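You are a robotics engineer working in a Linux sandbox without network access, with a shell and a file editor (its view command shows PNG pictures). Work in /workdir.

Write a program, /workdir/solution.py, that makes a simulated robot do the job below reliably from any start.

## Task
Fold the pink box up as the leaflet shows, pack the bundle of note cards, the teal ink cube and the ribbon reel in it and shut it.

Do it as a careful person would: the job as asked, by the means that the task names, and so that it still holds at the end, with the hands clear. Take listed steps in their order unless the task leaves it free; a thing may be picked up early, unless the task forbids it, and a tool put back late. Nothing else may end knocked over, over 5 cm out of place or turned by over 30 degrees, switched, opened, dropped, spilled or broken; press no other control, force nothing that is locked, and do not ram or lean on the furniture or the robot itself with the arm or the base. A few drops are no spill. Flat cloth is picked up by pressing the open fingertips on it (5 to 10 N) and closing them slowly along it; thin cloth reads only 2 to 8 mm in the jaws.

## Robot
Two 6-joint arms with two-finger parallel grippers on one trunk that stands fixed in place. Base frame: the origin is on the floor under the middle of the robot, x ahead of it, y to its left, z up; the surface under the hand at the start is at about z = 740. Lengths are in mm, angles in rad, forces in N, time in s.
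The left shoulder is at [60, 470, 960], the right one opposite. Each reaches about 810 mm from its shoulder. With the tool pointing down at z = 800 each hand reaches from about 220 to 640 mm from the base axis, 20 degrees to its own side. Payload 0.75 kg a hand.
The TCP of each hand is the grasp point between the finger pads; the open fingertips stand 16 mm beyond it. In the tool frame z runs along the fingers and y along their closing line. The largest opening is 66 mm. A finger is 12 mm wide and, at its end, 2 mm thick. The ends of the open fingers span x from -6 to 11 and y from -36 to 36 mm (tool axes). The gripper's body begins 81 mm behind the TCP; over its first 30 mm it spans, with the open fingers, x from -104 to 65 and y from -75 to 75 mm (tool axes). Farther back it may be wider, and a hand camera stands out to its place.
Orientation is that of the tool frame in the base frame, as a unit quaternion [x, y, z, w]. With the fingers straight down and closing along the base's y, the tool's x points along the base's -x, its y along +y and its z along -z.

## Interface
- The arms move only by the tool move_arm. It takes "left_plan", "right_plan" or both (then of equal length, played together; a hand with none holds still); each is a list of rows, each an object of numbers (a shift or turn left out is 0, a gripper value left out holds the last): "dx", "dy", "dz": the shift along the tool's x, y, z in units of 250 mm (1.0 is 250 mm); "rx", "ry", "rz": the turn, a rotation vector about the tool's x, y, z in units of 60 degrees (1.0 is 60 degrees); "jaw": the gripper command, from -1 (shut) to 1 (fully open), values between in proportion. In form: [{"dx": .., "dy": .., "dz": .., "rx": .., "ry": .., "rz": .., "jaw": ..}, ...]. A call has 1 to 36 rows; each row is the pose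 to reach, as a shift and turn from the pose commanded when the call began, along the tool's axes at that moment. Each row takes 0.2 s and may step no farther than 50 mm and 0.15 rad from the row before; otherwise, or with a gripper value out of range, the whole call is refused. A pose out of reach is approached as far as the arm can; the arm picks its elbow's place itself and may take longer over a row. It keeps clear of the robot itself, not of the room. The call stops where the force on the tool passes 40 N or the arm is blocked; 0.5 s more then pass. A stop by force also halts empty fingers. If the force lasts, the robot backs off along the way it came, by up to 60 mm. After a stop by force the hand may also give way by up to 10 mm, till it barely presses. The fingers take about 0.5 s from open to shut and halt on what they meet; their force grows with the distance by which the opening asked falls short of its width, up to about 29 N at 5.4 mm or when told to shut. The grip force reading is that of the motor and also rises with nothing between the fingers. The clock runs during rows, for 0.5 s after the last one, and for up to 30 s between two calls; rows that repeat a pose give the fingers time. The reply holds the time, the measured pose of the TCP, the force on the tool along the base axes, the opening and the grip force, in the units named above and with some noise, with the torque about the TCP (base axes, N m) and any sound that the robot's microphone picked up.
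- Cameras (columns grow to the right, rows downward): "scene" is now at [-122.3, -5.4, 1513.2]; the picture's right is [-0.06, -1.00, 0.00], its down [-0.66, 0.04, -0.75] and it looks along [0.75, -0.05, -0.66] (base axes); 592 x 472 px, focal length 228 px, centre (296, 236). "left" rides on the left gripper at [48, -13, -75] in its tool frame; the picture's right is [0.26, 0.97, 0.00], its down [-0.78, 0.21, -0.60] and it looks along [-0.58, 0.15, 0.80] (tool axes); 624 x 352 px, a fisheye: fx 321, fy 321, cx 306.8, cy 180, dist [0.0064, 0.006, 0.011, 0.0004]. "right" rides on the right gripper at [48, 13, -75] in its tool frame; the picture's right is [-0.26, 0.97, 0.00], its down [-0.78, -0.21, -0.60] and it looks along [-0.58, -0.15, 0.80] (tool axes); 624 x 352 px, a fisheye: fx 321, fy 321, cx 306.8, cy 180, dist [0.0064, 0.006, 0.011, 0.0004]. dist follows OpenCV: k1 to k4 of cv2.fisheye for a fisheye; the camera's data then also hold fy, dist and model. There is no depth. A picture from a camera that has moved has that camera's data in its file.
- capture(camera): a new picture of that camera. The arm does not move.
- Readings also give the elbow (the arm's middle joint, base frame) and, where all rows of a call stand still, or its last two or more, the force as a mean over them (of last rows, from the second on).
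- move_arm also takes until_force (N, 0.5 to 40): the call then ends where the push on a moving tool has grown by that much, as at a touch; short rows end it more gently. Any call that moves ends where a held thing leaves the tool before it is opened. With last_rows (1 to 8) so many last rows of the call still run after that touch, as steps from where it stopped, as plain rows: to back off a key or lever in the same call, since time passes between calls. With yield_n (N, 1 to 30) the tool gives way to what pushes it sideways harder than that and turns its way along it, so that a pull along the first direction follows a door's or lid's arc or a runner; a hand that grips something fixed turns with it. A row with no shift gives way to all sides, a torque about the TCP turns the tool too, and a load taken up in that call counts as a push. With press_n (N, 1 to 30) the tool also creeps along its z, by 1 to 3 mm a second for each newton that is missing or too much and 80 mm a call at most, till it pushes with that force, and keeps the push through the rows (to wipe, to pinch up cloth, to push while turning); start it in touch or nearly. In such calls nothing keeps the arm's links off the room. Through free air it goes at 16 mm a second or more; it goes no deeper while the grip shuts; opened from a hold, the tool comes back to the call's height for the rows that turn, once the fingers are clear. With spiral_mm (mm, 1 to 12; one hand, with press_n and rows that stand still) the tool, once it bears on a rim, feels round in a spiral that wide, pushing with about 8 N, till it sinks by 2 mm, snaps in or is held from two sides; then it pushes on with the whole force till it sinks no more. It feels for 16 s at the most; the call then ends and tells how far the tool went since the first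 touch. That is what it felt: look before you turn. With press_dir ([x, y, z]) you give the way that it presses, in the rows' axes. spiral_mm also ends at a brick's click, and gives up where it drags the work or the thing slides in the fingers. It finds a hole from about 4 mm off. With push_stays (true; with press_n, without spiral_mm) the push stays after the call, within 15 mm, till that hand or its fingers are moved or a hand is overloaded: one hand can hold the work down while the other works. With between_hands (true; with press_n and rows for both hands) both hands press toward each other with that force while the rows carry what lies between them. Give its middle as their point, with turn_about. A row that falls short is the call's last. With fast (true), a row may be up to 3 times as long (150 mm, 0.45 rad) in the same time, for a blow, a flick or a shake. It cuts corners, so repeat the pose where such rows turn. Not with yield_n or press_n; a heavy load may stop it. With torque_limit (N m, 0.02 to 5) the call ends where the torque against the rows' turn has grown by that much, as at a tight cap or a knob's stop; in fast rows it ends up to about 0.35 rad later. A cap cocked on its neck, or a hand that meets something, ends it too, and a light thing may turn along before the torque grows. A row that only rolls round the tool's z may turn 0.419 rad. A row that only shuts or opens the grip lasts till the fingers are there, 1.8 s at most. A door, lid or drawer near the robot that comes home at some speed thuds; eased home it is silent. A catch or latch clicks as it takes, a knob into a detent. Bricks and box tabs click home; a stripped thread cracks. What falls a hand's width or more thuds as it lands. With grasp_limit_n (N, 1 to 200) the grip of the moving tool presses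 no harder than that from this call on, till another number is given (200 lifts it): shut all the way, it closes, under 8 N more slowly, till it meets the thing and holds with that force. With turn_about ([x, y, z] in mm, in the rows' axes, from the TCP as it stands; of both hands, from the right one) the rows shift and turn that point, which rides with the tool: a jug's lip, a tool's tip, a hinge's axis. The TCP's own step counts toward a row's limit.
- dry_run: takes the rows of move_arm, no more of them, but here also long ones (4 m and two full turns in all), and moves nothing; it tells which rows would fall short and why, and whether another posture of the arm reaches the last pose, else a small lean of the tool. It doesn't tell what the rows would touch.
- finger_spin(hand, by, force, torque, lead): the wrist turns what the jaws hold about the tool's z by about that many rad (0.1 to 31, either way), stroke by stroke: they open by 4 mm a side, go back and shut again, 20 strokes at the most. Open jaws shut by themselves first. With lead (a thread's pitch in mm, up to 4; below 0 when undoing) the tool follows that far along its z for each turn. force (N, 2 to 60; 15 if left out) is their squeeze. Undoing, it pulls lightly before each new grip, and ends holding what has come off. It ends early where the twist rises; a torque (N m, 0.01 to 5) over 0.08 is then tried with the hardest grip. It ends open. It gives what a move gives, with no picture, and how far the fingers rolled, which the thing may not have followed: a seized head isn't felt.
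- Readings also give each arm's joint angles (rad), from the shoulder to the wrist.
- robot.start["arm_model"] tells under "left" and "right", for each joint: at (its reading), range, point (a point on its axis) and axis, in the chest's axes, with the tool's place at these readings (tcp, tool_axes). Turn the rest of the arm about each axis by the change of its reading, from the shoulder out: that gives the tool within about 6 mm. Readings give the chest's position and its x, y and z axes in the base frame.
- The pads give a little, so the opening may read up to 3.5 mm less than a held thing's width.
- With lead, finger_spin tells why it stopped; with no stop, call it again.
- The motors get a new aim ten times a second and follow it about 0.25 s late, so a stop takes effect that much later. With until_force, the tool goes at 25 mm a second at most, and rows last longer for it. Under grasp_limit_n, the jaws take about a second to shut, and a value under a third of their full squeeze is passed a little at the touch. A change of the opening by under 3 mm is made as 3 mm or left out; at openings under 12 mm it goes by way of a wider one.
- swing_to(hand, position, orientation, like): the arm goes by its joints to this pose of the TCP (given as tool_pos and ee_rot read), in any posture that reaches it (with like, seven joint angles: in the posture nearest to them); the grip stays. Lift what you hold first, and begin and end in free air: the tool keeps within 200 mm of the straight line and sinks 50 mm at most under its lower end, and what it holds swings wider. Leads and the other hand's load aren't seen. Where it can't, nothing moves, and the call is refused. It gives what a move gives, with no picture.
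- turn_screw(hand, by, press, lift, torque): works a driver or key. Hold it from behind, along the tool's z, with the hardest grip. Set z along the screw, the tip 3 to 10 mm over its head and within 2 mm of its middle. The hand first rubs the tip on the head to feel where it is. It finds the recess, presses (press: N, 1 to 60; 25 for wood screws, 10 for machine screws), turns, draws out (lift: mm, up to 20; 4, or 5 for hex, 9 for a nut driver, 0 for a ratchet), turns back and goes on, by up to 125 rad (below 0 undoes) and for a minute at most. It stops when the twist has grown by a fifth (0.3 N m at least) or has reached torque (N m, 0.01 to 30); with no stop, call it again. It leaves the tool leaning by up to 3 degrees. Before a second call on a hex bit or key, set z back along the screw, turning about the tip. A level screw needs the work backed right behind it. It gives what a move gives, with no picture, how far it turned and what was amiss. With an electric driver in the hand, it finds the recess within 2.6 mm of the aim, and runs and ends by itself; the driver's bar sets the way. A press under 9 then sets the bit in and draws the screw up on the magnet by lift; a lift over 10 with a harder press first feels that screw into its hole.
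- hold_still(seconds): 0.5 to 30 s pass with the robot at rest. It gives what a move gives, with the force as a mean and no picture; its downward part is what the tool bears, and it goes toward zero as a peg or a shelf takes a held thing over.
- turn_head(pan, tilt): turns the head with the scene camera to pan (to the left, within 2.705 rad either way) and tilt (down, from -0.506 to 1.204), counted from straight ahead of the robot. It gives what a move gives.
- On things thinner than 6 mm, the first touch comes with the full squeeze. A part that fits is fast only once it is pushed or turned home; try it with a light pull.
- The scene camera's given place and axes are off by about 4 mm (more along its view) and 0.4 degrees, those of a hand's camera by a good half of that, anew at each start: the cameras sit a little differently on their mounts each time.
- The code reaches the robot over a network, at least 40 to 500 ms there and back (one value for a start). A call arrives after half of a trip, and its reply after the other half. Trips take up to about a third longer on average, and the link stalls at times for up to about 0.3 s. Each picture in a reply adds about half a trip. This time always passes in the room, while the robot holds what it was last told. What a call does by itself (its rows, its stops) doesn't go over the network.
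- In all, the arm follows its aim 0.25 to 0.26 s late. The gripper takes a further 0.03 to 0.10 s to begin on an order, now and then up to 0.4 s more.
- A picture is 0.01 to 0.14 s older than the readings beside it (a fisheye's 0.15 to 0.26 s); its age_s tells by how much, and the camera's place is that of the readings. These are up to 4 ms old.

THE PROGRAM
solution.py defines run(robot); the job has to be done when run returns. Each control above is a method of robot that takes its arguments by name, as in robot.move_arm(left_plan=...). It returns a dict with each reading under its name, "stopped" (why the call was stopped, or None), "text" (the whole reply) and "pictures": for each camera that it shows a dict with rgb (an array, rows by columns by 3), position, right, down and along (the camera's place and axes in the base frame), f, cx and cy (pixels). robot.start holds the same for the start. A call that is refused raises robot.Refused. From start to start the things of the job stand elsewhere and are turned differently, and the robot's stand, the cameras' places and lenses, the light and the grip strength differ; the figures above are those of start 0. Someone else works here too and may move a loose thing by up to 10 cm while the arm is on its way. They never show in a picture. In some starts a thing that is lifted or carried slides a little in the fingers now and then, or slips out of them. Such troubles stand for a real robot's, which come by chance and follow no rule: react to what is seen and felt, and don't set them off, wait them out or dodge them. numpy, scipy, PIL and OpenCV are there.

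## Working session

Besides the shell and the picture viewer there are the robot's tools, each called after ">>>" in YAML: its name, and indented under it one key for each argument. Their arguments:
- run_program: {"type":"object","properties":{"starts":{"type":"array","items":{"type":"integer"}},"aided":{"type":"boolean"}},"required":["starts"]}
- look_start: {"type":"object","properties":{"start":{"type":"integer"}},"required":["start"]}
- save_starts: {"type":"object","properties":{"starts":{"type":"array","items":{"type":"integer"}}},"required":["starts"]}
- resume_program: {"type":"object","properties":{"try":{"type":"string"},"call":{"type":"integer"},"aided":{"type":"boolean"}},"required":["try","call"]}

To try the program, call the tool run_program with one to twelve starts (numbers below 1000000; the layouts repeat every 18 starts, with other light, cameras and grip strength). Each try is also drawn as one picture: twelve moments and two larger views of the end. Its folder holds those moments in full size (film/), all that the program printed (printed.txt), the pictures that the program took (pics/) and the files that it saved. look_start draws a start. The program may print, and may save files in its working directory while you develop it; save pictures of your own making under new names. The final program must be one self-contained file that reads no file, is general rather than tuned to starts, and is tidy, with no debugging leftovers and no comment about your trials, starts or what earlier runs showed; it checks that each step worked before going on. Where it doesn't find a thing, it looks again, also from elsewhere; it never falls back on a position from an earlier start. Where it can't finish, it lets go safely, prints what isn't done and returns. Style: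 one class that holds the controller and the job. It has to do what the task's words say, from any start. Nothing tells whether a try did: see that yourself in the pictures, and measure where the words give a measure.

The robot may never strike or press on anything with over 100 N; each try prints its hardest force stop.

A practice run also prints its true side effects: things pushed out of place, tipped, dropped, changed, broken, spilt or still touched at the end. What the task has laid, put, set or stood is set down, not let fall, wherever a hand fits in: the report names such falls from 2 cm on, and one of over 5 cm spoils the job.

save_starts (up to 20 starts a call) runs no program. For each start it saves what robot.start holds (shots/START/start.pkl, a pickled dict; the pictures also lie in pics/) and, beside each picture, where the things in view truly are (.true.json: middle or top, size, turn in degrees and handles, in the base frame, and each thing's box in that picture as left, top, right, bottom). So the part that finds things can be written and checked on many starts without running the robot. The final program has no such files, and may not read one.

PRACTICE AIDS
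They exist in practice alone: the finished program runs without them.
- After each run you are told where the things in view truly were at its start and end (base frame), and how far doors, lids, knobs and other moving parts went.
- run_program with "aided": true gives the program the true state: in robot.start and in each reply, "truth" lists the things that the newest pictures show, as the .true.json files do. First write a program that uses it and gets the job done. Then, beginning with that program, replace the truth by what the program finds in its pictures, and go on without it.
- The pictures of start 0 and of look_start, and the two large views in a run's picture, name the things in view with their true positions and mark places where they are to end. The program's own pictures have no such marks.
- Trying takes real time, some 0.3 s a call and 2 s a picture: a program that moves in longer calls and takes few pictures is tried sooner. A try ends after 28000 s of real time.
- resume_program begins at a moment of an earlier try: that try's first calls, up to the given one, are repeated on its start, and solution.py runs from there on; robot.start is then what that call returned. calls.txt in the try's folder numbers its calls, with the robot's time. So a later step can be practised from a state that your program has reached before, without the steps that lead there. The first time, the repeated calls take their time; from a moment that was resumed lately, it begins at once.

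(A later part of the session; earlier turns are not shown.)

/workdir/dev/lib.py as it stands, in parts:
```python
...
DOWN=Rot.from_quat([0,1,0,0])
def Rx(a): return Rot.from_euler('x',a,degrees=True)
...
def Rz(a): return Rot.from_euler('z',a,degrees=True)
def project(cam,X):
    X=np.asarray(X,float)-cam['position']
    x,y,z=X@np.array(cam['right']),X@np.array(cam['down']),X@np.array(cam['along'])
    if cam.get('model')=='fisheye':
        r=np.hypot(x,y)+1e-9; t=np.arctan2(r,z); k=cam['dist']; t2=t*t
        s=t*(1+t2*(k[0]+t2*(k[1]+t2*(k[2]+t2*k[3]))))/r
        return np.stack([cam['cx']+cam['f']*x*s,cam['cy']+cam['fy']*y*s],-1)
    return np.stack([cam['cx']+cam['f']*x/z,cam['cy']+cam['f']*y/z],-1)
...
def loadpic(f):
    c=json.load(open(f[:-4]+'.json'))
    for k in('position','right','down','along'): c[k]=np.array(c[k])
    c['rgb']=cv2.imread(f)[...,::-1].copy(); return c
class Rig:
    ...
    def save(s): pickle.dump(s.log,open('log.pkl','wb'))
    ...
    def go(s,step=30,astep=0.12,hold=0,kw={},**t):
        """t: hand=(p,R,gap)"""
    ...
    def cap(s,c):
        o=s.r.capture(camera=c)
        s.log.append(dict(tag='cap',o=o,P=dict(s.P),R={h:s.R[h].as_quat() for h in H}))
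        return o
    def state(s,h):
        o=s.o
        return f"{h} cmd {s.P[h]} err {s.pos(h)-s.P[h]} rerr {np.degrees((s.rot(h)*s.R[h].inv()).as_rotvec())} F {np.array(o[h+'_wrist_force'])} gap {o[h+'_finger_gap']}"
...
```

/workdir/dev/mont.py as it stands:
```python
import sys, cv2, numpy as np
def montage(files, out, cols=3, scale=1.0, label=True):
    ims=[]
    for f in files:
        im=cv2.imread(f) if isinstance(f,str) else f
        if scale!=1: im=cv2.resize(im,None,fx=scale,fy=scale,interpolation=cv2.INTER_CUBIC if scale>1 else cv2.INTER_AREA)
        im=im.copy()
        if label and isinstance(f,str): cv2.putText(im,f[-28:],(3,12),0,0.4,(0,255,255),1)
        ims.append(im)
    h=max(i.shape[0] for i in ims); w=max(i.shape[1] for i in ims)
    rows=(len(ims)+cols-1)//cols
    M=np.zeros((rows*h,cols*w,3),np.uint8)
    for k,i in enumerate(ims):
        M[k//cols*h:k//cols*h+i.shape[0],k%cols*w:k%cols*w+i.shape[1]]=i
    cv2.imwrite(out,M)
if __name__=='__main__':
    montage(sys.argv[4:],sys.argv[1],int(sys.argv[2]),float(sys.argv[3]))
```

>>> run_program:
  starts: [4]
  aided: true

```text
start 4: the program ran to its end; ended at 71 s after 49 calls; force stops 0; side effects: none; picture: runs/005_start4/film.png
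truly, at the start (base frame, mm): pink box middle [409.0, -77.0, 741.0], turned -179.0 degrees; bundle of note cards middle [350.0, 214.0, 757.0], turned 105.0 degrees; pink box inside top [409.0, -79.0, 743.0], turned -179.0 degrees; teal ink cube middle [439.0, 238.0, 757.0], turned 105.0 degrees; ribbon reel middle [512.0, 258.0, 757.0], turned 105.0 degrees; folded yellow t-shirt middle [431.0, 461.0, 792.0], turned -90.0 degrees; folded yellow t-shirt middle [437.0, 455.0, 771.0], turned -89.0 degrees; order board middle [425.0, 235.0, 744.0], turned 105.0 degrees; pink box right side middle [291.0, -79.0, 741.0], turned to 0.0 degrees (shut 90.0, open 0.0); pink box right front ear middle [289.0, 28.0, 741.0], turned to -0.0 degrees (shut 90.0, open 0.0); folded yellow t-shirt middle [440.0, 459.0, 750.0], turned -91.0 degrees; pink box front wall middle [407.0, 31.0, 741.0], turned to -0.0 degrees (shut 90.0, open 0.0); pink box right back ear middle [293.0, -187.0, 741.0], turned to 0.0 degrees (shut 90.0, open 0.0); pink box wall top middle [406.0, 61.0, 741.0], turned to -0.0 degrees (shut 90.0, open 0.0); pink box inner wall middle [406.0, 91.0, 741.0], turned to -0.0 degrees (shut 90.0, open 0.0); pink box back wall middle [411.0, -185.0, 741.0], turned to -0.0 degrees (shut 90.0, open 0.0)
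truly, at the end (base frame, mm): pink box middle [409.0, -77.0, 741.0], turned -179.0 degrees; bundle of note cards middle [350.0, 214.0, 757.0], turned 105.0 degrees; pink box inside top [409.0, -79.0, 743.0], turned -179.0 degrees; teal ink cube middle [439.0, 238.0, 757.0], turned 105.0 degrees; ribbon reel middle [512.0, 258.0, 757.0], turned 105.0 degrees; pink box front wall middle [407.0, 31.0, 741.0], turned to -0.0 degrees (shut 90.0, open 0.0); pink box wall top middle [406.0, 61.0, 741.0], turned to -0.0 degrees (shut 90.0, open 0.0); pink box inner wall middle [406.0, 91.0, 741.0], turned to -0.0 degrees (shut 90.0, open 0.0); pink box right front ear middle [289.0, 28.0, 741.0], turned to -0.0 degrees (shut 90.0, open 0.0); pink box left front ear middle [525.0, 33.0, 741.0], turned to -0.0 degrees (shut 90.0, open 0.0); pink box right side middle [291.0, -79.0, 741.0], turned to 0.0 degrees (shut 90.0, open 0.0); pink box left side middle [527.0, -75.0, 741.0], turned to 0.0 degrees (shut 90.0, open 0.0); pink box back wall middle [411.0, -185.0, 741.0], turned to -0.0 degrees (shut 90.0, open 0.0); pink box right back ear middle [293.0, -187.0, 741.0], turned to 0.0 degrees (shut 90.0, open 0.0); pink box left back ear middle [529.0, -182.0, 741.0], turned to 0.0 degrees (shut 90.0, open 0.0); order board middle [425.0, 235.0, 744.0], turned 105.0 degrees
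truly, parts that move: pink box right side turns from 90 (shut) to 0 (open) degrees: 0 at the start, 0 to 0 on the way, 0 at the end; pink box right front ear turns from 90 (shut) to 0 (open) degrees: -0 at the start, -0 to -0 on the way, -0 at the end; pink box front wall turns from 90 (shut) to 0 (open) degrees: -0 at the start, -0 to -0 on the way, -0 at the end; pink box right back ear turns from 90 (shut) to 0 (open) degrees: 0 at the start, 0 to 0 on the way, 0 at the end; pink box wall top turns from 90 (shut) to 0 (open) degrees: -0 at the start, -0 to -0 on the way, -0 at the end; pink box inner wall turns from 90 (shut) to 0 (open) degrees: -0 at the start, -0 to -0 on the way, -0 at the end; pink box back wall turns from 90 (shut) to 0 (open) degrees: -0 at the start, -0 to -0 on the way, -0 at the end; pink box lid turns from 90 (shut) to 0 (open) degrees: 0 at the start, 0 to 0 on the way, 0 at the end
   900. ] err [-50.5 -11.   61.4] rerr [ -0.5 -10.7  -0.2] F [14.  11.3  1.3] gap 66.0
right cmd [ 413. -307.  900.] err [-50.2  -8.7  64.3] rerr [  0.  -10.7  -0.4] F [14.8  7.1  1.4] gap 66.0
right cmd [ 353. -308.  830.] err [-34.9 -11.1  55.4] rerr [  0.  -11.2  -0.4] F [10.1  3.7 -1.3] gap 66.0
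right cmd [ 503.  -305.4  830. ] err [-40.8 -10.4  93.3] rerr [  0.7 -12.2  -0.4] F [-15.5  -4.3  -2. ] gap 66.0
right cmd [ 500.7 -175.4  830. ] err [-39.  -13.3  94.8] rerr [  0.5 -12.2  -0.3] F [-18.6 -12.7  -3.9] gap 66.0
right cmd [497.2  24.6 830. ] err [ -33.8 -137.    93.4] rerr [  0.5 -12.3  -0.4] F [-7.8 -6.1  0.3] gap 66.0
right cmd [347.3  21.9 830. ] err [ -32.4 -136.1   47.1] rerr [ -1.2 -11.    0.1] F [12.4 13.2 -2.8] gap 66.0
right cmd [409. -77. 890.] err [ -50.3 -133.5   62.9] rerr [ -0.4 -11.1  -0.1] F [10.6 11.3 -0.4] gap 66.0
right cmd [409. -77. 820.] err [ -34.2 -133.1   81.5] rerr [  1.  -12.6  -0.2] F [0.  1.1 6.6] gap 66.0
right cmd [409. -77. 820.] err [ -32.7 -134.3   77.6] rerr [  0.9 -12.6  -1. ] F [-0.6  0.1  3.9] gap 66.0
right cmd [409. -77. 820.] err [ -33.7 -134.7   76.7] rerr [  0.7 -12.5  -0.2] F [-0.2  0.2  4. ] gap 66.0
right cmd [409. -77. 820.] err [ -31.7 -133.3   79.3] rerr [  1.  -13.3  -0.6] F [0.6 1.6 4.7] gap 66.0
right cmd [409. -77. 820.] err [ -33.8 -135.4   75.3] rerr [  1.  -12.3  -0.7] F [ -7.5 -11.6  -0.1] gap 66.0
right cmd [409. -77. 820.] err [ -32.5 -135.9   65.1] rerr [ -0.6 -11.7  -0.5] F [ 6.  10.7 -4.9] gap 66.0
['stopped', 'text', 'taken', 'truth', 'pictures'] 16 16
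box [409.0, -77.0, 741.0] -179.0 t0 bw=-0 rbe=0 l=0 rlw=0 rs=0 lbe=0 llw=0 lf=0 ls=0
box [409.0, -77.0, 741.0] -179.0 t0 lf=0 rlw=0 iw=-0 l=0 wt=-0 fw=-0
left cmd [408. -17. 900.] err [-7.8 74.4 24.3] rerr [-0.2 -6.7 -0.2] F [-6.7  8.3  0.4] gap 66.0
left cmd [409. -77. 890.] err [-10.   75.2  -2.1] rerr [ 2.1 -5.  -0.5] F [ 18.5 -25.9   0.8] gap 66.0
left cmd [409. -77. 820.] err [-3.7 72.3 26.2] rerr [-0.1 -6.4 -0.7] F [-1.5  1.9  3.8] gap 66.0
left cmd [409. -77. 820.] err [-3.3 73.2 22.2] rerr [ 0.3 -6.2 -0.6] F [-10.4  15.3   0. ] gap 66.0
left cmd [409. -77. 820.] err [-2.4 73.5 20.1] rerr [ 0.5 -6.2 -0. ] F [ 0.8 -1.8  2. ] gap 66.0
left cmd [409. -77. 820.] err [-1.9 75.3 22. ] rerr [-22.9   8.4 -41.1] F [-5.2  9.5  2.2] gap 66.0
left cmd [409. -77. 820.] err [-2.4 73.8 23.7] rerr [-22.4   7.7 -41.2] F [-3.5  2.3  3.4] gap 66.0
left cmd [409. -77. 820.] err [-5.4 78.3  1.9] rerr [-21.8   9.8 -40.4] F [ 11.8 -11.7  -6.8] gap 66.0
```

```bash
cd /workdir; python3 - <<'E'
import pickle,sys; sys.path.insert(0,'dev')
from lib import *
L=pickle.load(open('runs/005_start4/log.pkl','rb'))
for i,l in enumerate(L):
    o=l['o']
    if l['tag']=='move':
        extra=[x for x in o['text'].split('\n') if not x.startswith(('left_','right_','chest','head','t:','right joints','left joints'))]
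        h='right' if 0<i<32 else 'left'
        print(i,h,l['P'][h],np.array(o[h+'_tool_pos']),o[h+'_joint angles'],extra)
E
```

```text
0 left [ 350.  350. 1000.] [352.2 349.9 996.1] [0.389, -0.103, 0.0, 1.904, 0.0, 1.363, 0.389] []
1 right [408. -17. 900.] [356.  -26.3 974.3] [0.895, 0.965, 0.0, 0.325, 0.264, 2.032, 0.979] ['right hand out of reach, approached as far as the arm can: row 5 (row 5: the arm is stretched; short by 7.0 mm and 0.017 rad)']
3 right [ 410.7 -177.   900. ] [ 360.2 -188.   961.4] [0.661, 0.398, 0.0, 1.386, 0.192, 1.635, 0.637] []
5 right [ 413. -307.  900.] [ 362.8 -315.7  964.3] [0.398, 0.187, 0.0, 1.691, 0.124, 1.578, 0.367] []
7 right [ 353. -308.  830.] [ 318.1 -319.1  885.4] [0.44, 0.171, 0.0, 2.007, 0.14, 1.267, 0.367] []
9 right [ 503.  -305.4  830. ] [ 462.2 -315.8  923.3] [0.319, 0.511, 0.0, 1.326, 0.103, 1.6, 0.293] []
11 right [ 500.7 -175.4  830. ] [ 461.7 -188.7  924.8] [0.546, 0.723, 0.0, 0.951, 0.162, 1.733, 0.538] []
13 right [497.2  24.6 830. ] [ 463.4 -112.4  923.4] [0.656, 1.087, 0.0, 0.26, 0.209, 2.035, 0.714] ['right hand out of reach, approached as far as the arm can: row 3 (row 3: the arm is stretched; short by 10.0 mm and 0.0 rad)']
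15 right [347.3  21.9 830. ] [ 314.9 -114.2  877.1] [0.846, 0.548, 0.0, 1.431, 0.23, 1.412, 0.768] []
17 right [409. -77. 890.] [ 358.7 -210.5  952.9] [0.785, 0.094, 0.0, 1.833, -0.161, 1.089, 0.833] []
19 right [409. -77. 820.] [ 374.8 -210.1  901.5] [0.757, 0.182, 0.0, 1.906, -0.178, 0.89, 0.843] []
21 right [409. -77. 820.] [ 376.3 -211.3  897.6] [0.754, 0.187, 0.0, 1.911, -0.183, 0.88, -0.188] []
23 right [409. -77. 820.] [ 375.3 -211.7  896.7] [0.754, 0.188, 0.0, 1.911, -0.182, 0.881, 1.892] []
25 right [409. -77. 820.] [ 377.3 -210.3  899.3] [0.426, 0.112, 0.0, 2.213, 1.136, 0.62, -0.565] []
27 right [409. -77. 820.] [ 375.2 -212.4  895.3] [0.908, 0.45, 0.0, 1.599, -0.471, 1.414, 1.108] []
29 right [409. -77. 820.] [ 376.5 -212.9  885.1] [0.951, 0.155, 0.0, 2.204, -1.129, 0.646, 1.833] []
31 right [ 350. -350. 1000.] [ 275.9 -484.5 1048.6] [-0.105, -0.609, 0.0, 2.166, 0.042, 1.388, -0.106] []
33 left [408. -17. 900.] [400.2  57.4 924.3] [0.775, 1.089, 0.0, 0.274, 0.326, 2.049, 0.897] ['left hand out of reach, approached as far as the arm can: row 11 (row 11: the arm is stretched; short by 18.0 mm and 0.017 rad)']
35 left [409. -77. 890.] [399.   -1.8 887.9] [0.979, 0.935, 0.0, 0.646, -0.091, 1.541, 0.988] []
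37 left [409. -77. 820.] [405.3  -4.7 846.2] [0.972, 0.941, 0.0, 0.777, -0.093, 1.361, 0.995] []
39 left [409. -77. 820.] [405.7  -3.8 842.2] [0.972, 0.948, 0.0, 0.777, -0.094, 1.36, 2.042] []
41 left [409. -77. 820.] [406.6  -3.5 840.1] [0.97, 0.955, 0.0, 0.77, -0.094, 1.365, -0.044] []
43 left [409. -77. 820.] [407.1  -1.7 842. ] [1.026, 1.216, 0.0, 0.271, -0.272, 1.74, 0.278] ['left hand out of reach, approached as far as the arm can: row 4 (row 4: joint 2 at its end (1 is at the shoulder); short by 2.0 mm and 0.07 rad)']
45 left [409. -77. 820.] [406.6  -3.2 843.7] [0.663, 1.033, 0.0, 0.876, 0.946, 1.405, -0.305] []
47 left [409. -77. 820.] [403.6   1.3 821.9] [0.843, 0.665, 0.0, 1.529, 0.658, 0.468, -0.269] []
```

```bash
cd /workdir; ls runs/005_start4/pics/ | grep png | tr '\n' ' '; python3 - <<'E'
import sys,glob; sys.path.insert(0,'dev')
from mont import *
fs=sorted(glob.glob('runs/005_start4/pics/*right.png'))[1:]
montage(fs[:12],'dev/v/a.png',3)
E
```

```text
000_left.png 000_right.png 000_scene.png 003_right.png 006_right.png 008_right.png 010_right.png 013_right.png 015_right.png 018_right.png 020_right.png 023_right.png 025_right.png 028_right.png 031_right.png 033_right.png 036_right.png 038_right.png 041_scene.png 043_left.png 046_left.png 048_left.png 051_left.png 054_left.png 056_left.png 059_left.png 061_left.png 
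```

View /workdir/dev/v/a.png

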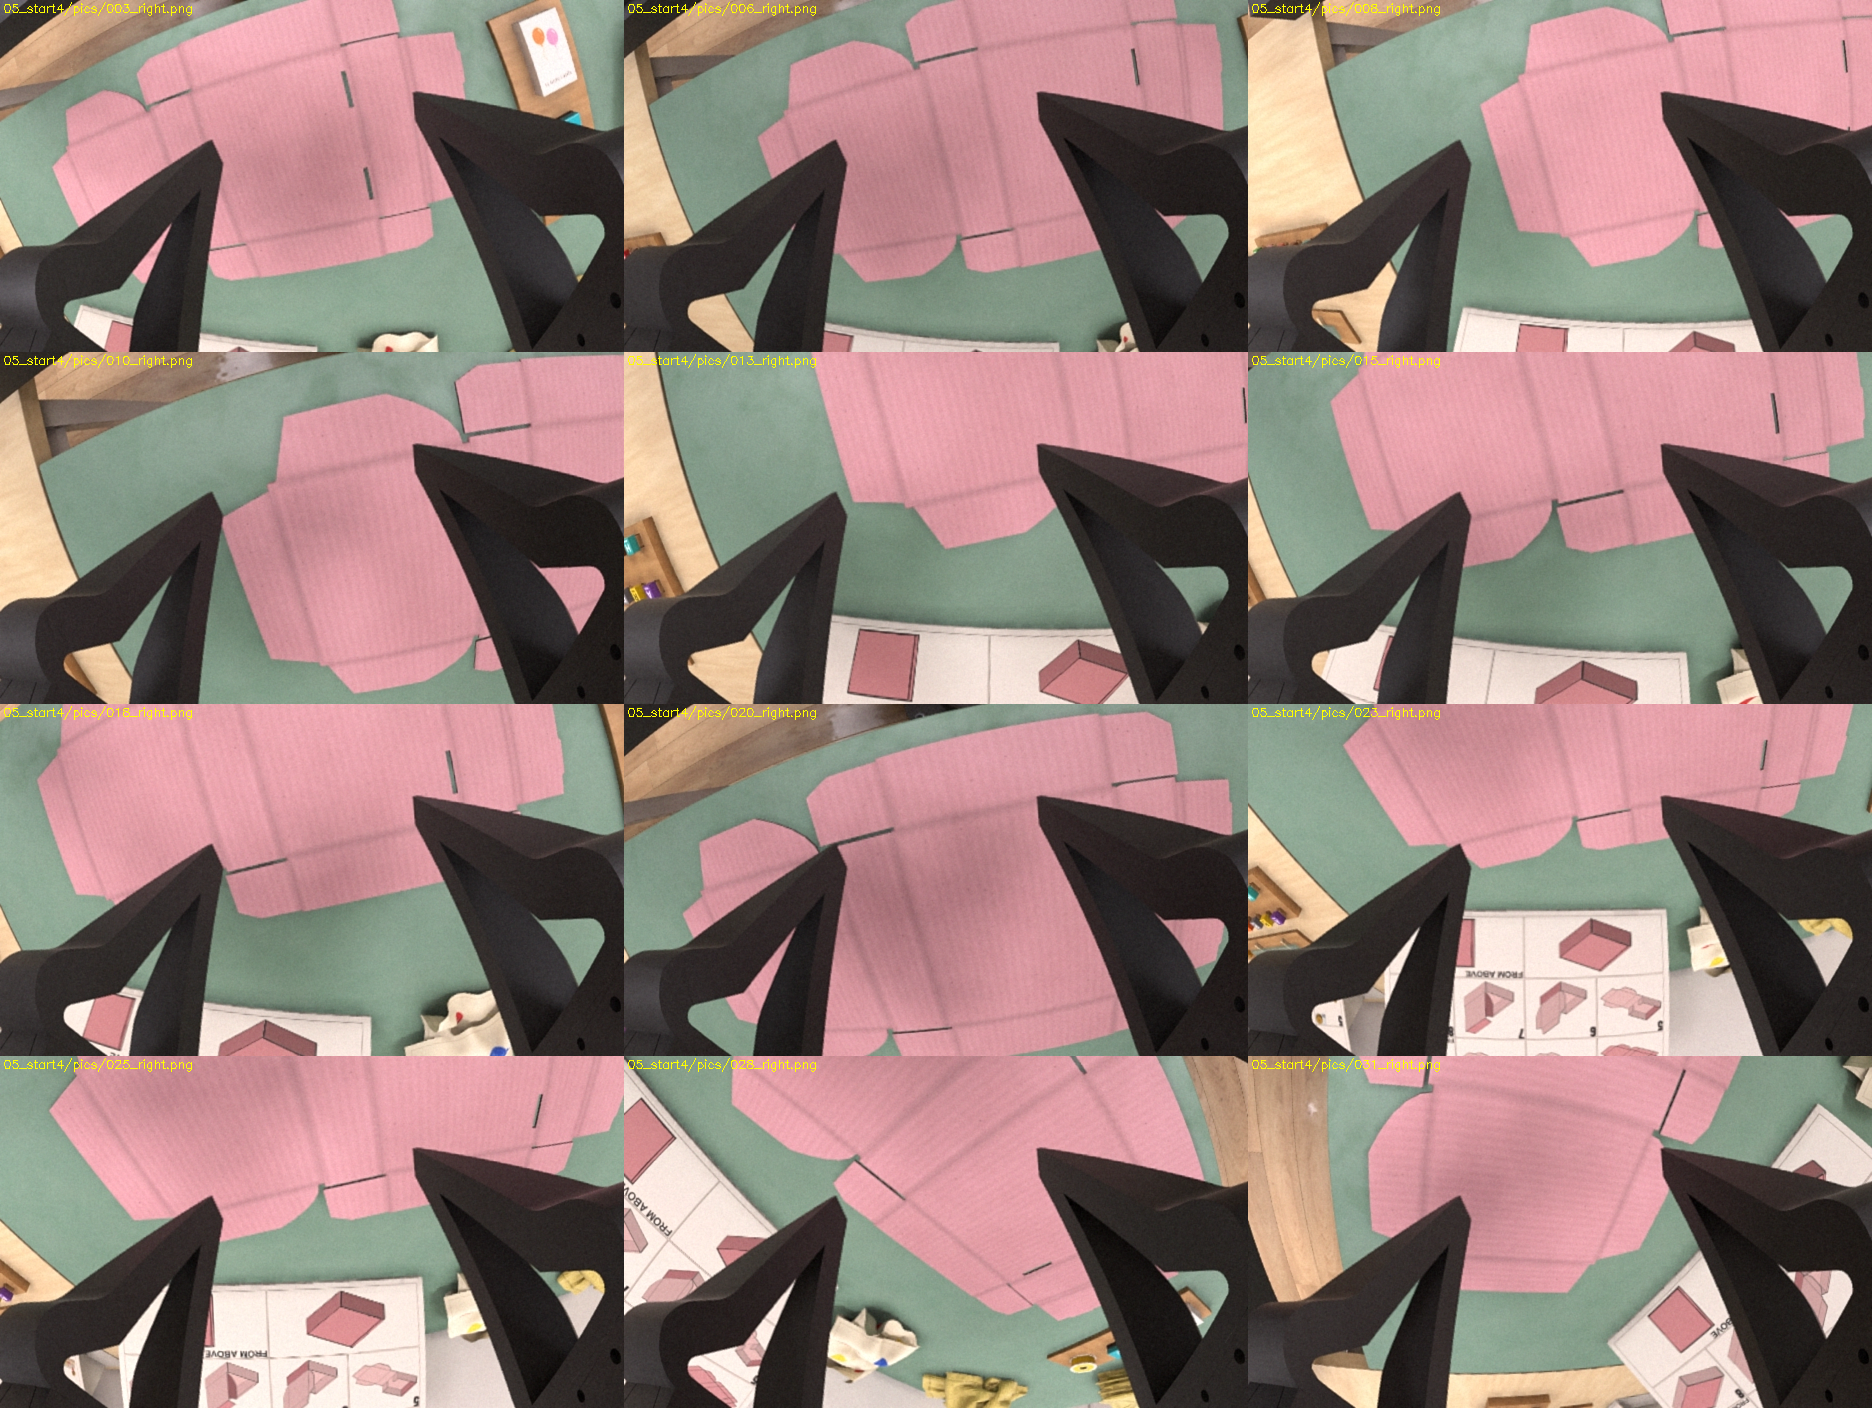

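```bash
cd /workdir; cat > dev/rect.py <<'E'
from lib import *
def rect(cam,c,th,z=743,s=2.5,U=(-170,170),V=(-350,220)):
    v=V[1]-(np.arange(int((V[1]-V[0])*s))+.5)/s; u=U[1]-(np.arange(int((U[1]-U[0])*s))+.5)/s
    VV,UU=np.meshgrid(v,u)
    X=Rz(th).apply(np.stack([UU,VV,0*UU],-1).reshape(-1,3))+[c[0],c[1],z]
    p=project(cam,X).reshape(*UU.shape,2).astype(np.float32)
    return cv2.remap(cam['rgb'][...,::-1].copy(),p[...,0],p[...,1],cv2.INTER_CUBIC)
def grid(im,s=2.5,U=(-170,170),V=(-350,220),d=50):
    for u in range(-500,500,d):
        y=int((U[1]-u)*s); cv2.line(im,(0,y),(im.shape[1],y),(255,255,255),1); cv2.putText(im,str(u),(2,y-2),0,.4,(0,0,0))
    for v in range(-500,500,d):
        x=int((V[1]-v)*s); cv2.line(im,(x,0),(x,im.shape[0]),(255,255,255),1); cv2.putText(im,str(v),(x+2,10),0,.4,(0,0,0))
    return im
E
cd dev; python3 - <<'E'
from rect import *
from mont import montage
ims=[grid(rect(loadpic(f'../runs/005_start4/pics/{f}.png'),(409,-77),1)) for f in('006_right','041_scene')]
montage(ims,'v/a.png',1)
E
```

```text
(no output)
```

View /workdir/dev/v/a.png

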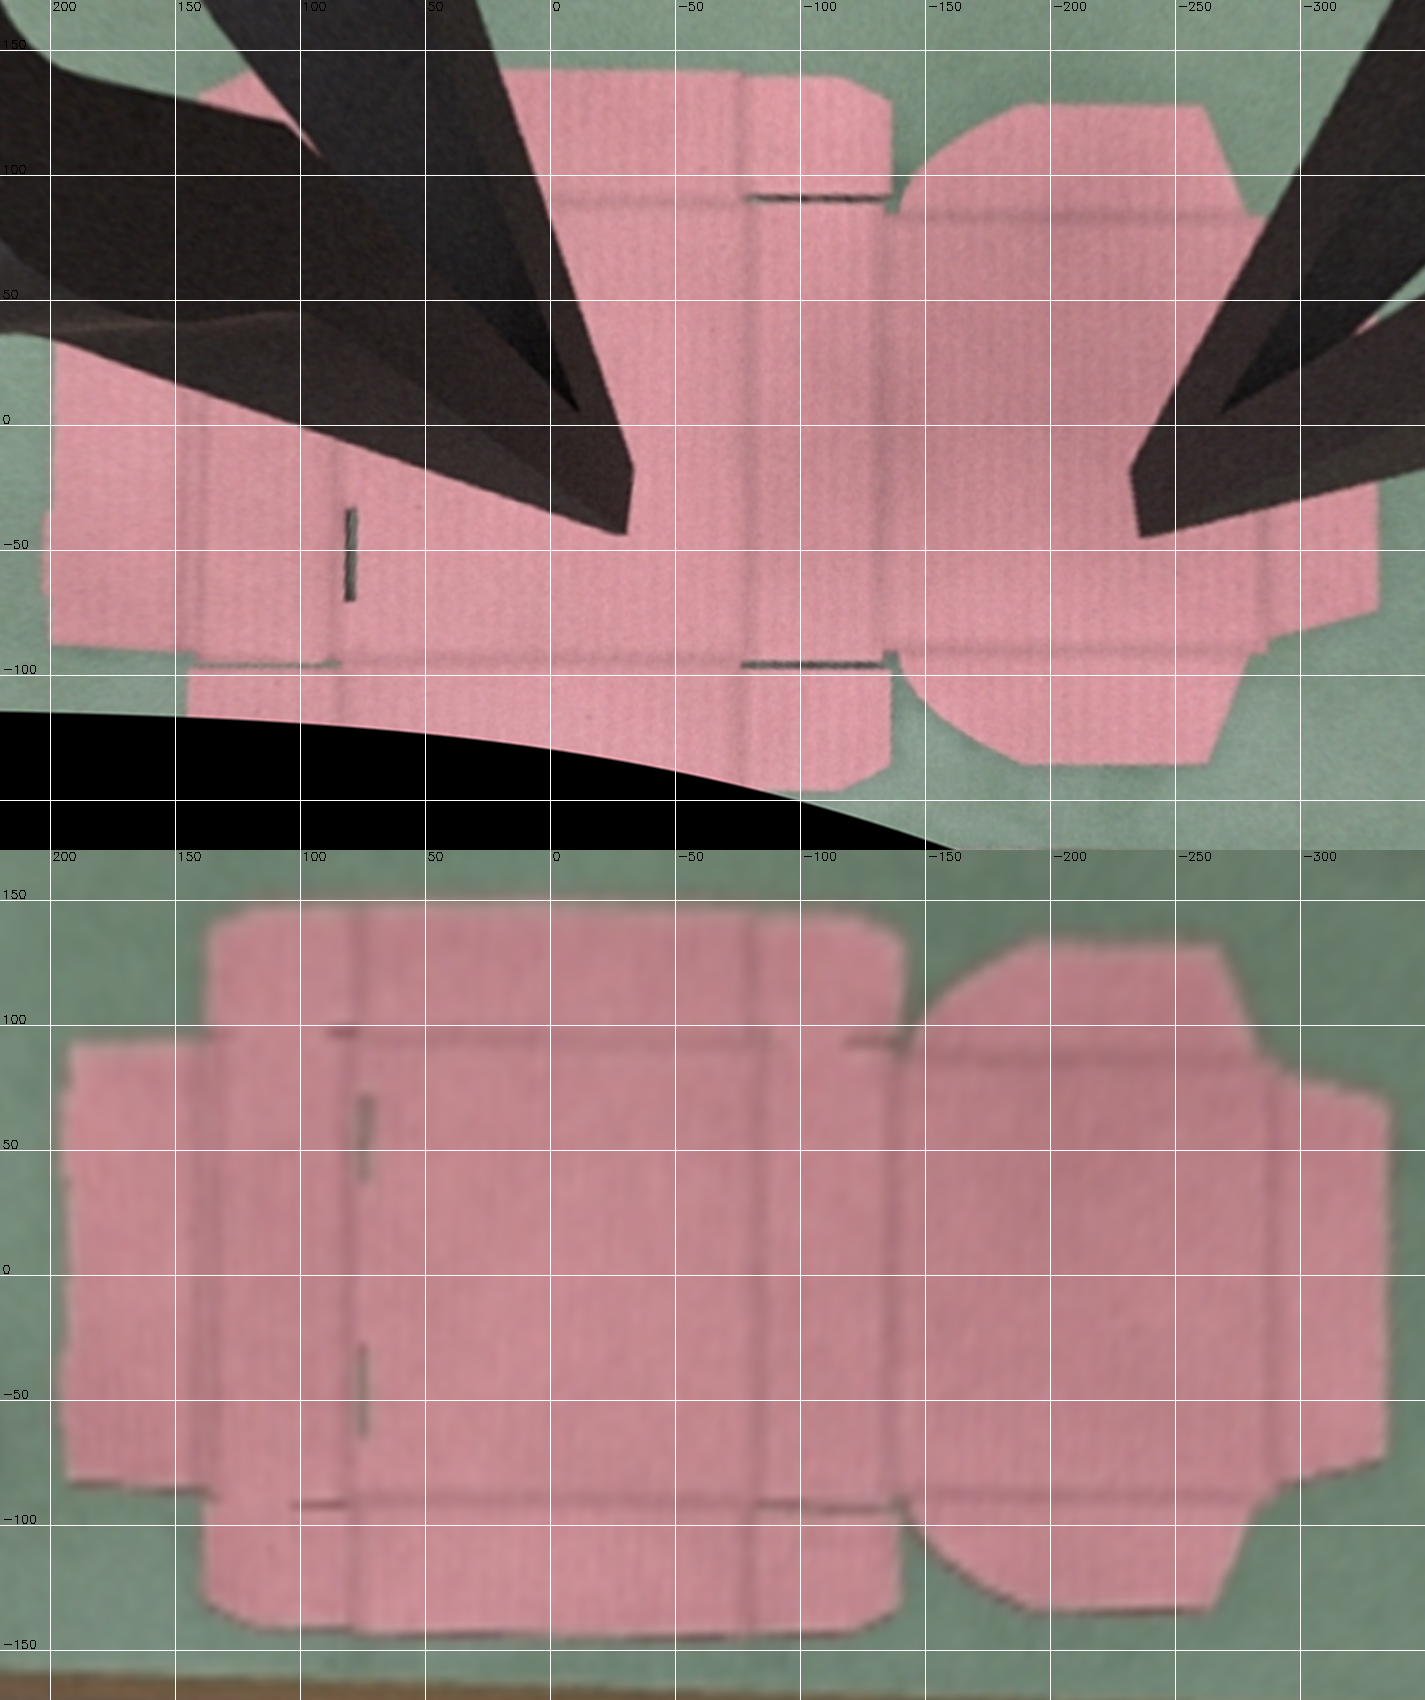

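```bash
cd /workdir; cat >> dev/lib.py <<'E'

class Kin:
    IDX=[0,1,3,4,5,6]
    def __init__(s,m,chest):
        i=s.IDX
        s.at=np.array(m['at'])[i]; s.rng=np.array(m['range'])[i]; s.pt=np.array(m['point'])[i]+chest
        s.ax=np.array(m['axis'])[i]; s.ax/=np.linalg.norm(s.ax,axis=1)[:,None]
        s.tcp=np.array(m['tcp'])+chest; s.R0=Rot.from_matrix(np.array(m['tool_axes']).T).as_matrix()
    def chain(s,q):
        R=np.eye(3); t=np.zeros(3); pts=[];axs=[]
        for k in range(6):
            a=R@s.ax[k]; p=R@s.pt[k]+t; pts.append(p);axs.append(a)
            M=cv2.Rodrigues(a*(q[k]-s.at[k]))[0]; R=M@R; t=M@(t-p)+p
        return R@s.tcp+t,R@s.R0,np.array(pts),np.array(axs)
    def jac(s,q):
        p,R,pts,axs=s.chain(q)
        return p,R,np.vstack([np.cross(axs,p-pts).T,axs.T])
    def ik(s,p,R,q):
        q=np.array(q,float); R=R.as_matrix(); w=np.array([1,1,1,200,200,200.])
        for _ in range(60):
            p0,R0,J=s.jac(q); e=np.r_[p-p0,cv2.Rodrigues(R@R0.T)[0].ravel()]*w; J=J*w[:,None]
            if np.linalg.norm(e)<.05: break
            d=np.linalg.solve(J.T@J+25*np.eye(6),J.T@e); d*=min(1,.3/np.abs(d).max())
            q=np.clip(q+d,s.rng[:,0],s.rng[:,1])
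        return q,np.linalg.norm(e)
def kins(start): return {h:Kin(start['arm_model'][h],np.array(start['chest position'])) for h in H}
def joints(o,h): return np.array(o[h+'_joint angles'])[Kin.IDX]
def frame(z,y):
    z=np.array(z,float); z/=np.linalg.norm(z); y=np.array(y,float); y-=z*(y@z); y/=np.linalg.norm(y)
    return Rot.from_matrix(np.array([np.cross(y,z),y,z]).T)
E
python3 - <<'E'
import sys; sys.path.insert(0,'dev')
from lib import *
s=pickle.load(open('shots/4/start.pkl','rb')); K=kins(s)
L=pickle.load(open('runs/005_start4/log.pkl','rb'))
for l in L:
    if l['tag']=='move':
        o=l['o']; print([ (K[h].chain(joints(o,h))[0]-o[h+'_tool_pos']) for h in H])
for h in H:
    q=np.zeros(6); q[2]=np.pi/2
    p,R,pts,axs=K[h].chain(q); print(p,R,pts,axs,sep='\n')
E
cat > solution.py <<'E'
import sys; sys.path.insert(0,'/workdir/dev')
from lib import *
def run(robot):
    g=Rig(robot)
    # left camera looks toward -y horizontally at the right hand
    Rl=Rx(-50)*Rz(-90)*DOWN
    g.go(right=([380,-100,900],DOWN,66),left=([380,250,950],Rl),hold=2)
    g.go(left=([380,90,930],Rl),hold=2); g.cap('left');print(g.state('left'),g.state('right'))
    for a in (0,45,90,135,180):
        for gap in (66,0):
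            g.go(right=(None,Rz(-a)*DOWN,gap),hold=5); g.cap('left'); print(g.state('right'))
    for gap in (0,10,20,33,50,66):
        g.go(right=(None,None,gap),hold=5); g.cap('right'); print(g.state('right'))
    g.save()
E
```

```text
[array([0.2, 0.4, 0. ]), array([-0.6,  0.3, -0.5])]
[array([0.2, 0.1, 0. ]), array([-0.2,  0. ,  0.1])]
[array([ 0.1,  0.1, -0.2]), array([ 0.4,  0.1, -0.1])]
[array([-0.2,  0.1, -0.7]), array([ 0.1, -0.1, -0. ])]
[array([-0.2,  0. , -0.2]), array([-0.3, -0.1, -0.4])]
[array([-0.3,  0.1, -0.3]), array([-0.1,  0.3,  0.1])]
[array([-0.7,  0.3, -0.3]), array([ 0. ,  0.1, -0.5])]
[array([-0.7,  0.3, -0.4]), array([-0.2, -0.4, -0.3])]
[array([-0.7,  0.3, -0. ]), array([-0. , -0.1, -0.1])]
[array([-0.1, -0.1, -0.3]), array([ 0.4, -0.7, -0.6])]
[array([-0.1, -0.1, -0.4]), array([ 0.2, -0. , -0.7])]
[array([-0.2, -0. , -0.3]), array([-0.2, -0.1,  0.1])]
[array([ 0.1,  0.4, -0.6]), array([0.5, 0.1, 0.6])]
[array([-0. ,  0.5, -0.2]), array([ 0.1,  0. , -0.4])]
[array([-0. ,  0.5, -0.4]), array([-0.2,  0.6,  0.3])]
[array([-0.1,  0.5, -0.1]), array([ 0.1, -0.5, -0.1])]
[array([-0.1,  0.5, -0.3]), array([-0. ,  0.1, -0.2])]
[array([-0.2,  0.2,  0.2]), array([-0.1,  0.2, -0. ])]
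[array([-0.1,  0.2,  0.1]), array([-0.5,  0.3, -0.5])]
[array([ 0.4,  0.3, -0.5]), array([-0.1,  0. , -0.2])]
[array([-0.2,  0.1, -0.6]), array([ 0. ,  0. , -0.5])]
[array([-0.2,  0.5, -0.4]), array([-0.1,  0.1,  0. ])]
[array([ 0.4,  0.4, -0.7]), array([-0.2,  0.1, -0.2])]
[array([-0.5,  0.1, -0.6]), array([-0.2,  0.1, -0.1])]
[array([ 0.3, -0. ,  0.2]), array([-0.1,  0.1, -0.3])]
[ 619.3  470.1 1259.9]
[[ 0. -0.  1.]
 [-0.  1.  0.]
 [-1. -0.  0.]]
[[  59.9  470.1  911.8]
 [  59.9  470.1  959.8]
 [ 119.5  470.1 1259.8]
 [ 319.5  470.2 1259.8]
 [ 419.5  470.1 1259.8]
 [ 524.3  470.1 1259.8]]
[[ 0.  0. -1.]
 [-0.  1.  0.]
 [-0.  1. -0.]
 [-1. -0.  0.]
 [-0.  1. -0.]
 [-1. -0.  0.]]
[ 619.2 -470.  1259.9]
[[ 0. -0.  1.]
 [ 0.  1.  0.]
 [-1.  0.  0.]]
[[  59.9 -469.9  911.7]
 [  59.9 -469.9  959.8]
 [ 119.4 -469.9 1259.8]
 [ 319.5 -469.9 1259.8]
 [ 419.5 -469.9 1259.8]
 [ 524.3 -469.9 1259.8]]
[[ 0.  0.  1.]
 [ 0.  1.  0.]
 [ 0.  1. -0.]
 [ 1. -0.  0.]
 [ 0.  1.  0.]
 [ 1.  0.  0.]]
```

>>> run_program:
  starts: [4]
  aided: true

```text
start 4: the program ran to its end; ended at 48 s after 35 calls; force stops 0; side effects: none; picture: runs/006_start4/film.png
truly, at the start (base frame, mm): pink box middle [409.0, -77.0, 741.0], turned -179.0 degrees; bundle of note cards middle [350.0, 214.0, 757.0], turned 105.0 degrees; pink box inside top [409.0, -79.0, 743.0], turned -179.0 degrees; teal ink cube middle [439.0, 238.0, 757.0], turned 105.0 degrees; ribbon reel middle [512.0, 258.0, 757.0], turned 105.0 degrees; folded yellow t-shirt middle [431.0, 461.0, 792.0], turned -90.0 degrees; folded yellow t-shirt middle [437.0, 455.0, 771.0], turned -89.0 degrees; order board middle [425.0, 235.0, 744.0], turned 105.0 degrees; pink box right side middle [291.0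, -79.0, 741.0], turned to 0.0 degrees (shut 90.0, open 0.0); pink box right front ear middle [289.0, 28.0, 741.0], turned to -0.0 degrees (shut 90.0, open 0.0); folded yellow t-shirt middle [440.0, 459.0, 750.0], turned -91.0 degrees; pink box front wall middle [407.0, 31.0, 741.0], turned to -0.0 degrees (shut 90.0, open 0.0); pink box right back ear middle [293.0, -187.0, 741.0], turned to 0.0 degrees (shut 90.0, open 0.0); pink box wall top middle [406.0, 61.0, 741.0], turned to -0.0 degrees (shut 90.0, open 0.0); pink box inner wall middle [406.0, 91.0, 741.0], turned to -0.0 degrees (shut 90.0, open 0.0); pink box back wall middle [411.0, -185.0, 741.0], turned to -0.0 degrees (shut 90.0, open 0.0)
truly, at the end (base frame, mm): pink box middle [409.0, -77.0, 741.0], turned -179.0 degrees; bundle of note cards middle [350.0, 214.0, 757.0], turned 105.0 degrees; pink box inside top [409.0, -79.0, 743.0], turned -179.0 degrees; teal ink cube middle [439.0, 238.0, 757.0], turned 105.0 degrees; ribbon reel middle [512.0, 258.0, 757.0], turned 105.0 degrees; pink box back wall middle [411.0, -185.0, 741.0], turned to -0.0 degrees (shut 90.0, open 0.0); pink box right side middle [291.0, -79.0, 741.0], turned to 0.0 degrees (shut 90.0, open 0.0); pink box inner wall middle [406.0, 91.0, 741.0], turned to -0.0 degrees (shut 90.0, open 0.0); pink box wall top middle [406.0, 61.0, 741.0], turned to -0.0 degrees (shut 90.0, open 0.0); pink box front wall middle [407.0, 31.0, 741.0], turned to -0.0 degrees (shut 90.0, open 0.0); pink box right back ear middle [293.0, -187.0, 741.0], turned to 0.0 degrees (shut 90.0, open 0.0); pink box left side middle [527.0, -75.0, 741.0], turned to 0.0 degrees (shut 90.0, open 0.0); pink box right front ear middle [289.0, 28.0, 741.0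], turned to -0.0 degrees (shut 90.0, open 0.0); pink box left back ear middle [529.0, -182.0, 741.0], turned to 0.0 degrees (shut 90.0, open 0.0); order board middle [425.0, 235.0, 744.0], turned 105.0 degrees; pink box left front ear middle [525.0, 33.0, 741.0], turned to -0.0 degrees (shut 90.0, open 0.0)
truly, parts that move: pink box right side turns from 90 (shut) to 0 (open) degrees: 0 at the start, 0 to 0 on the way, 0 at the end; pink box right front ear turns from 90 (shut) to 0 (open) degrees: -0 at the start, -0 to -0 on the way, -0 at the end; pink box front wall turns from 90 (shut) to 0 (open) degrees: -0 at the start, -0 to -0 on the way, -0 at the end; pink box right back ear turns from 90 (shut) to 0 (open) degrees: 0 at the start, 0 to 0 on the way, 0 at the end; pink box wall top turns from 90 (shut) to 0 (open) degrees: -0 at the start, -0 to -0 on the way, -0 at the end; pink box inner wall turns from 90 (shut) to 0 (open) degrees: -0 at the start, -0 to -0 on the way, -0 at the end; pink box back wall turns from 90 (shut) to 0 (open) degrees: -0 at the start, -0 to -0 on the way, -0 at the end; pink box left side turns from 90 (shut) to 0 (open) degrees: 0 at the start, 0 to 0 on the way, 0 at the end
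left cmd [380.  90. 930.] err [-0.4  0.7  1.9] rerr [ 0.3 -0.6 -0.2] F [-7.8  6.9  1.9] gap 66.0 right cmd [ 380. -100.  900.] err [0.6 1.4 7.3] rerr [ 0.7 -0.3  0.1] F [2.2 2.  4.5] gap 66.0
right cmd [ 380. -100.  900.] err [0.4 1.  6.6] rerr [ 0.6 -0.3  0.1] F [0.8 0.6 3. ] gap 66.0
right cmd [ 380. -100.  900.] err [0.5 0.8 6. ] rerr [ 0.6 -0.2  0.1] F [1.2 2.4 4.5] gap 0.0
right cmd [ 380. -100.  900.] err [0.6 1.1 5.3] rerr [ 0.6 -0.4  0.2] F [-1.2 -1.   2.4] gap 65.8
right cmd [ 380. -100.  900.] err [0.4 1.  4.9] rerr [ 0.6 -0.3  0.2] F [-0.8 -2.2  1.5] gap 0.0
right cmd [ 380. -100.  900.] err [1.2 0.8 4.6] rerr [ 0.6 -0.4  0.2] F [-2.3 -2.9  0.2] gap 65.9
right cmd [ 380. -100.  900.] err [1.1 0.7 4.2] rerr [ 0.6 -0.4  0.2] F [-1.4 -1.2  0.9] gap 0.0
right cmd [ 380. -100.  900.] err [1.4 0.3 4.1] rerr [0.8 0.1 8.5] F [-1.  -0.1  1.6] gap 65.8
right cmd [ 380. -100.  900.] err [1.5 0.  3.7] rerr [0.8 0.1 8.2] F [-2.1 -2.5  0. ] gap 0.0
right cmd [ 380. -100.  900.] err [ 2.  -0.7  2.7] rerr [ 1.  -0.1 53. ] F [3.6 6.1 3.1] gap 65.6
right cmd [ 380. -100.  900.] err [ 1.6 -1.2  2.7] rerr [ 1.1  0.2 52.8] F [-6.7 -7.3 -1.4] gap 0.0
right cmd [ 380. -100.  900.] err [ 1.8 -1.1  2.8] rerr [ 1.1  0.2 52.8] F [-5.4 -5.7 -1.1] gap 0.0
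right cmd [ 380. -100.  900.] err [ 1.9 -1.1  2.8] rerr [ 1.1  0.2 52.8] F [ 0.8 -0.2  0.7] gap 10.0
right cmd [ 380. -100.  900.] err [ 1.8 -1.1  2.8] rerr [ 0.9  0.1 52.8] F [ 0.4  1.2 -0.4] gap 20.0
right cmd [ 380. -100.  900.] err [ 1.8 -1.1  2.8] rerr [ 0.9  0.1 52.8] F [ 1.3  0.2 -0.4] gap 33.0
right cmd [ 380. -100.  900.] err [ 1.8 -1.1  2.8] rerr [ 1.1  0.  52.8] F [0.1 0.3 0.2] gap 50.0
right cmd [ 380. -100.  900.] err [ 1.9 -1.   2.8] rerr [ 1.1  0.  52.8] F [0.4 0.7 0. ] gap 66.0
```

```bash
cd /workdir; python3 - <<'E'
import sys,glob; sys.path.insert(0,'dev')
from mont import *
fs=sorted(glob.glob('runs/006_start4/pics/*left.png'))[2:]
fr=sorted(glob.glob('runs/006_start4/pics/*right.png'))[1:]
montage([cv2.imread(f)[::-1,::-1] for f in fs[:6]+[fr[0],fr[2],fr[4]]],'dev/v/a.png',3)
E
```

```text
(no output)
```

View /workdir/dev/v/a.png

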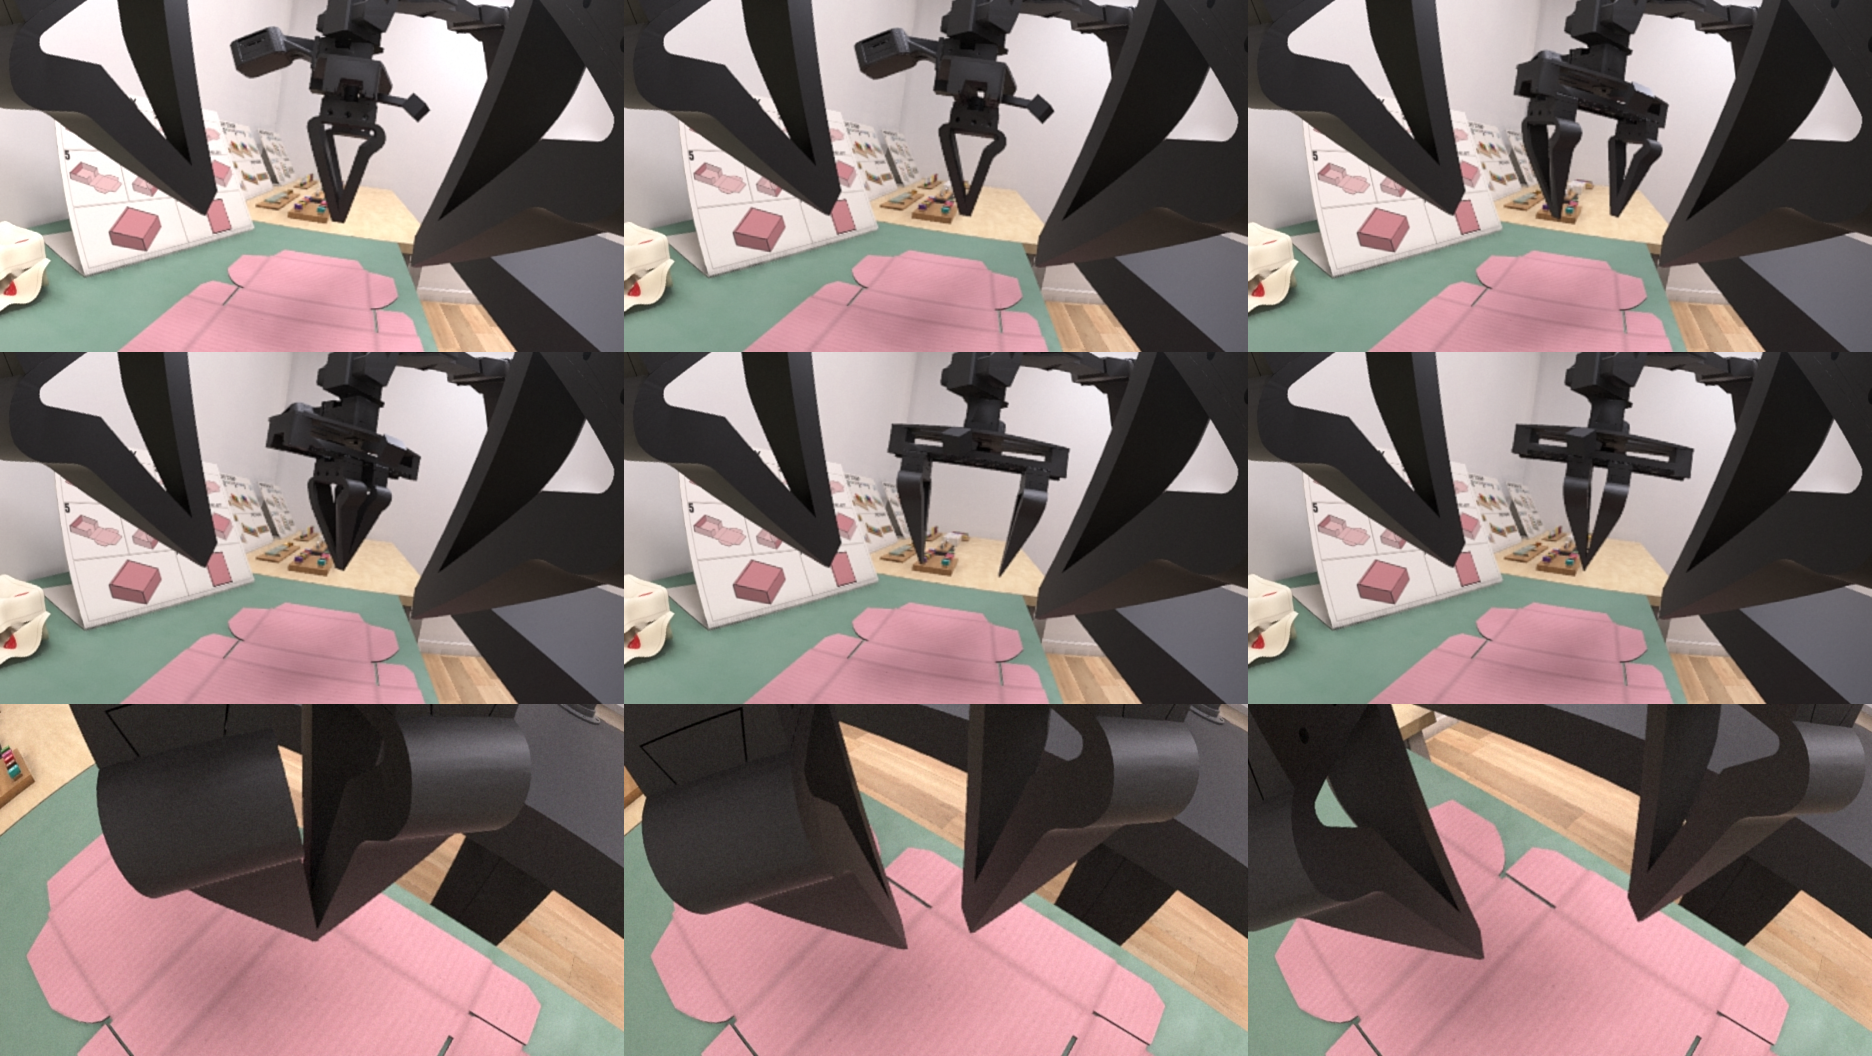

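```bash
cd /workdir/dev; python3 - <<'E'
from lib import *
from mont import montage
L=pickle.load(open('../runs/006_start4/log.pkl','rb'))
caps=[(L[i-1]['o'],l['o']['pictures']['left']) for i,l in enumerate(L) if l['tag']=='cap' and 'left' in l['o']['pictures']]
ims=[]
for k,ax in((2,0),(6,1),(5,1)):
    o,cam=caps[k]; p=np.array(o['right_tool_pos']); R=Rot.from_quat(o['right_ee_rot'])
    s=3; a=np.arange(-115*s,85*s)/s; z=np.arange(-200*s,30*s)/s
    A,Z=np.meshgrid(a,z); X=np.zeros(A.shape+(3,)); X[...,ax]=A; X[...,2]=Z
    uv=project(cam,R.apply(X.reshape(-1,3))+p).reshape(*A.shape,2).astype(np.float32)
    im=cv2.remap(cam['rgb'][...,::-1].copy(),uv[...,0],uv[...,1],cv2.INTER_CUBIC)
    im=(255*(im/255.)**.6).astype(np.uint8)
    for t in range(-200,100,20):
        cv2.line(im,((t+115)*s,0),((t+115)*s,999),(0,255,255),1); cv2.putText(im,str(t),((t+115)*s+2,10),0,.4,(255,0,0))
        cv2.line(im,(0,(t+200)*s),(999,(t+200)*s),(0,255,255),1); cv2.putText(im,str(t),(2,(t+200)*s-2),0,.4,(255,0,0))
    ims.append(im)
montage(ims,'v/a.png',3)
E
```

```text
(no output)
```

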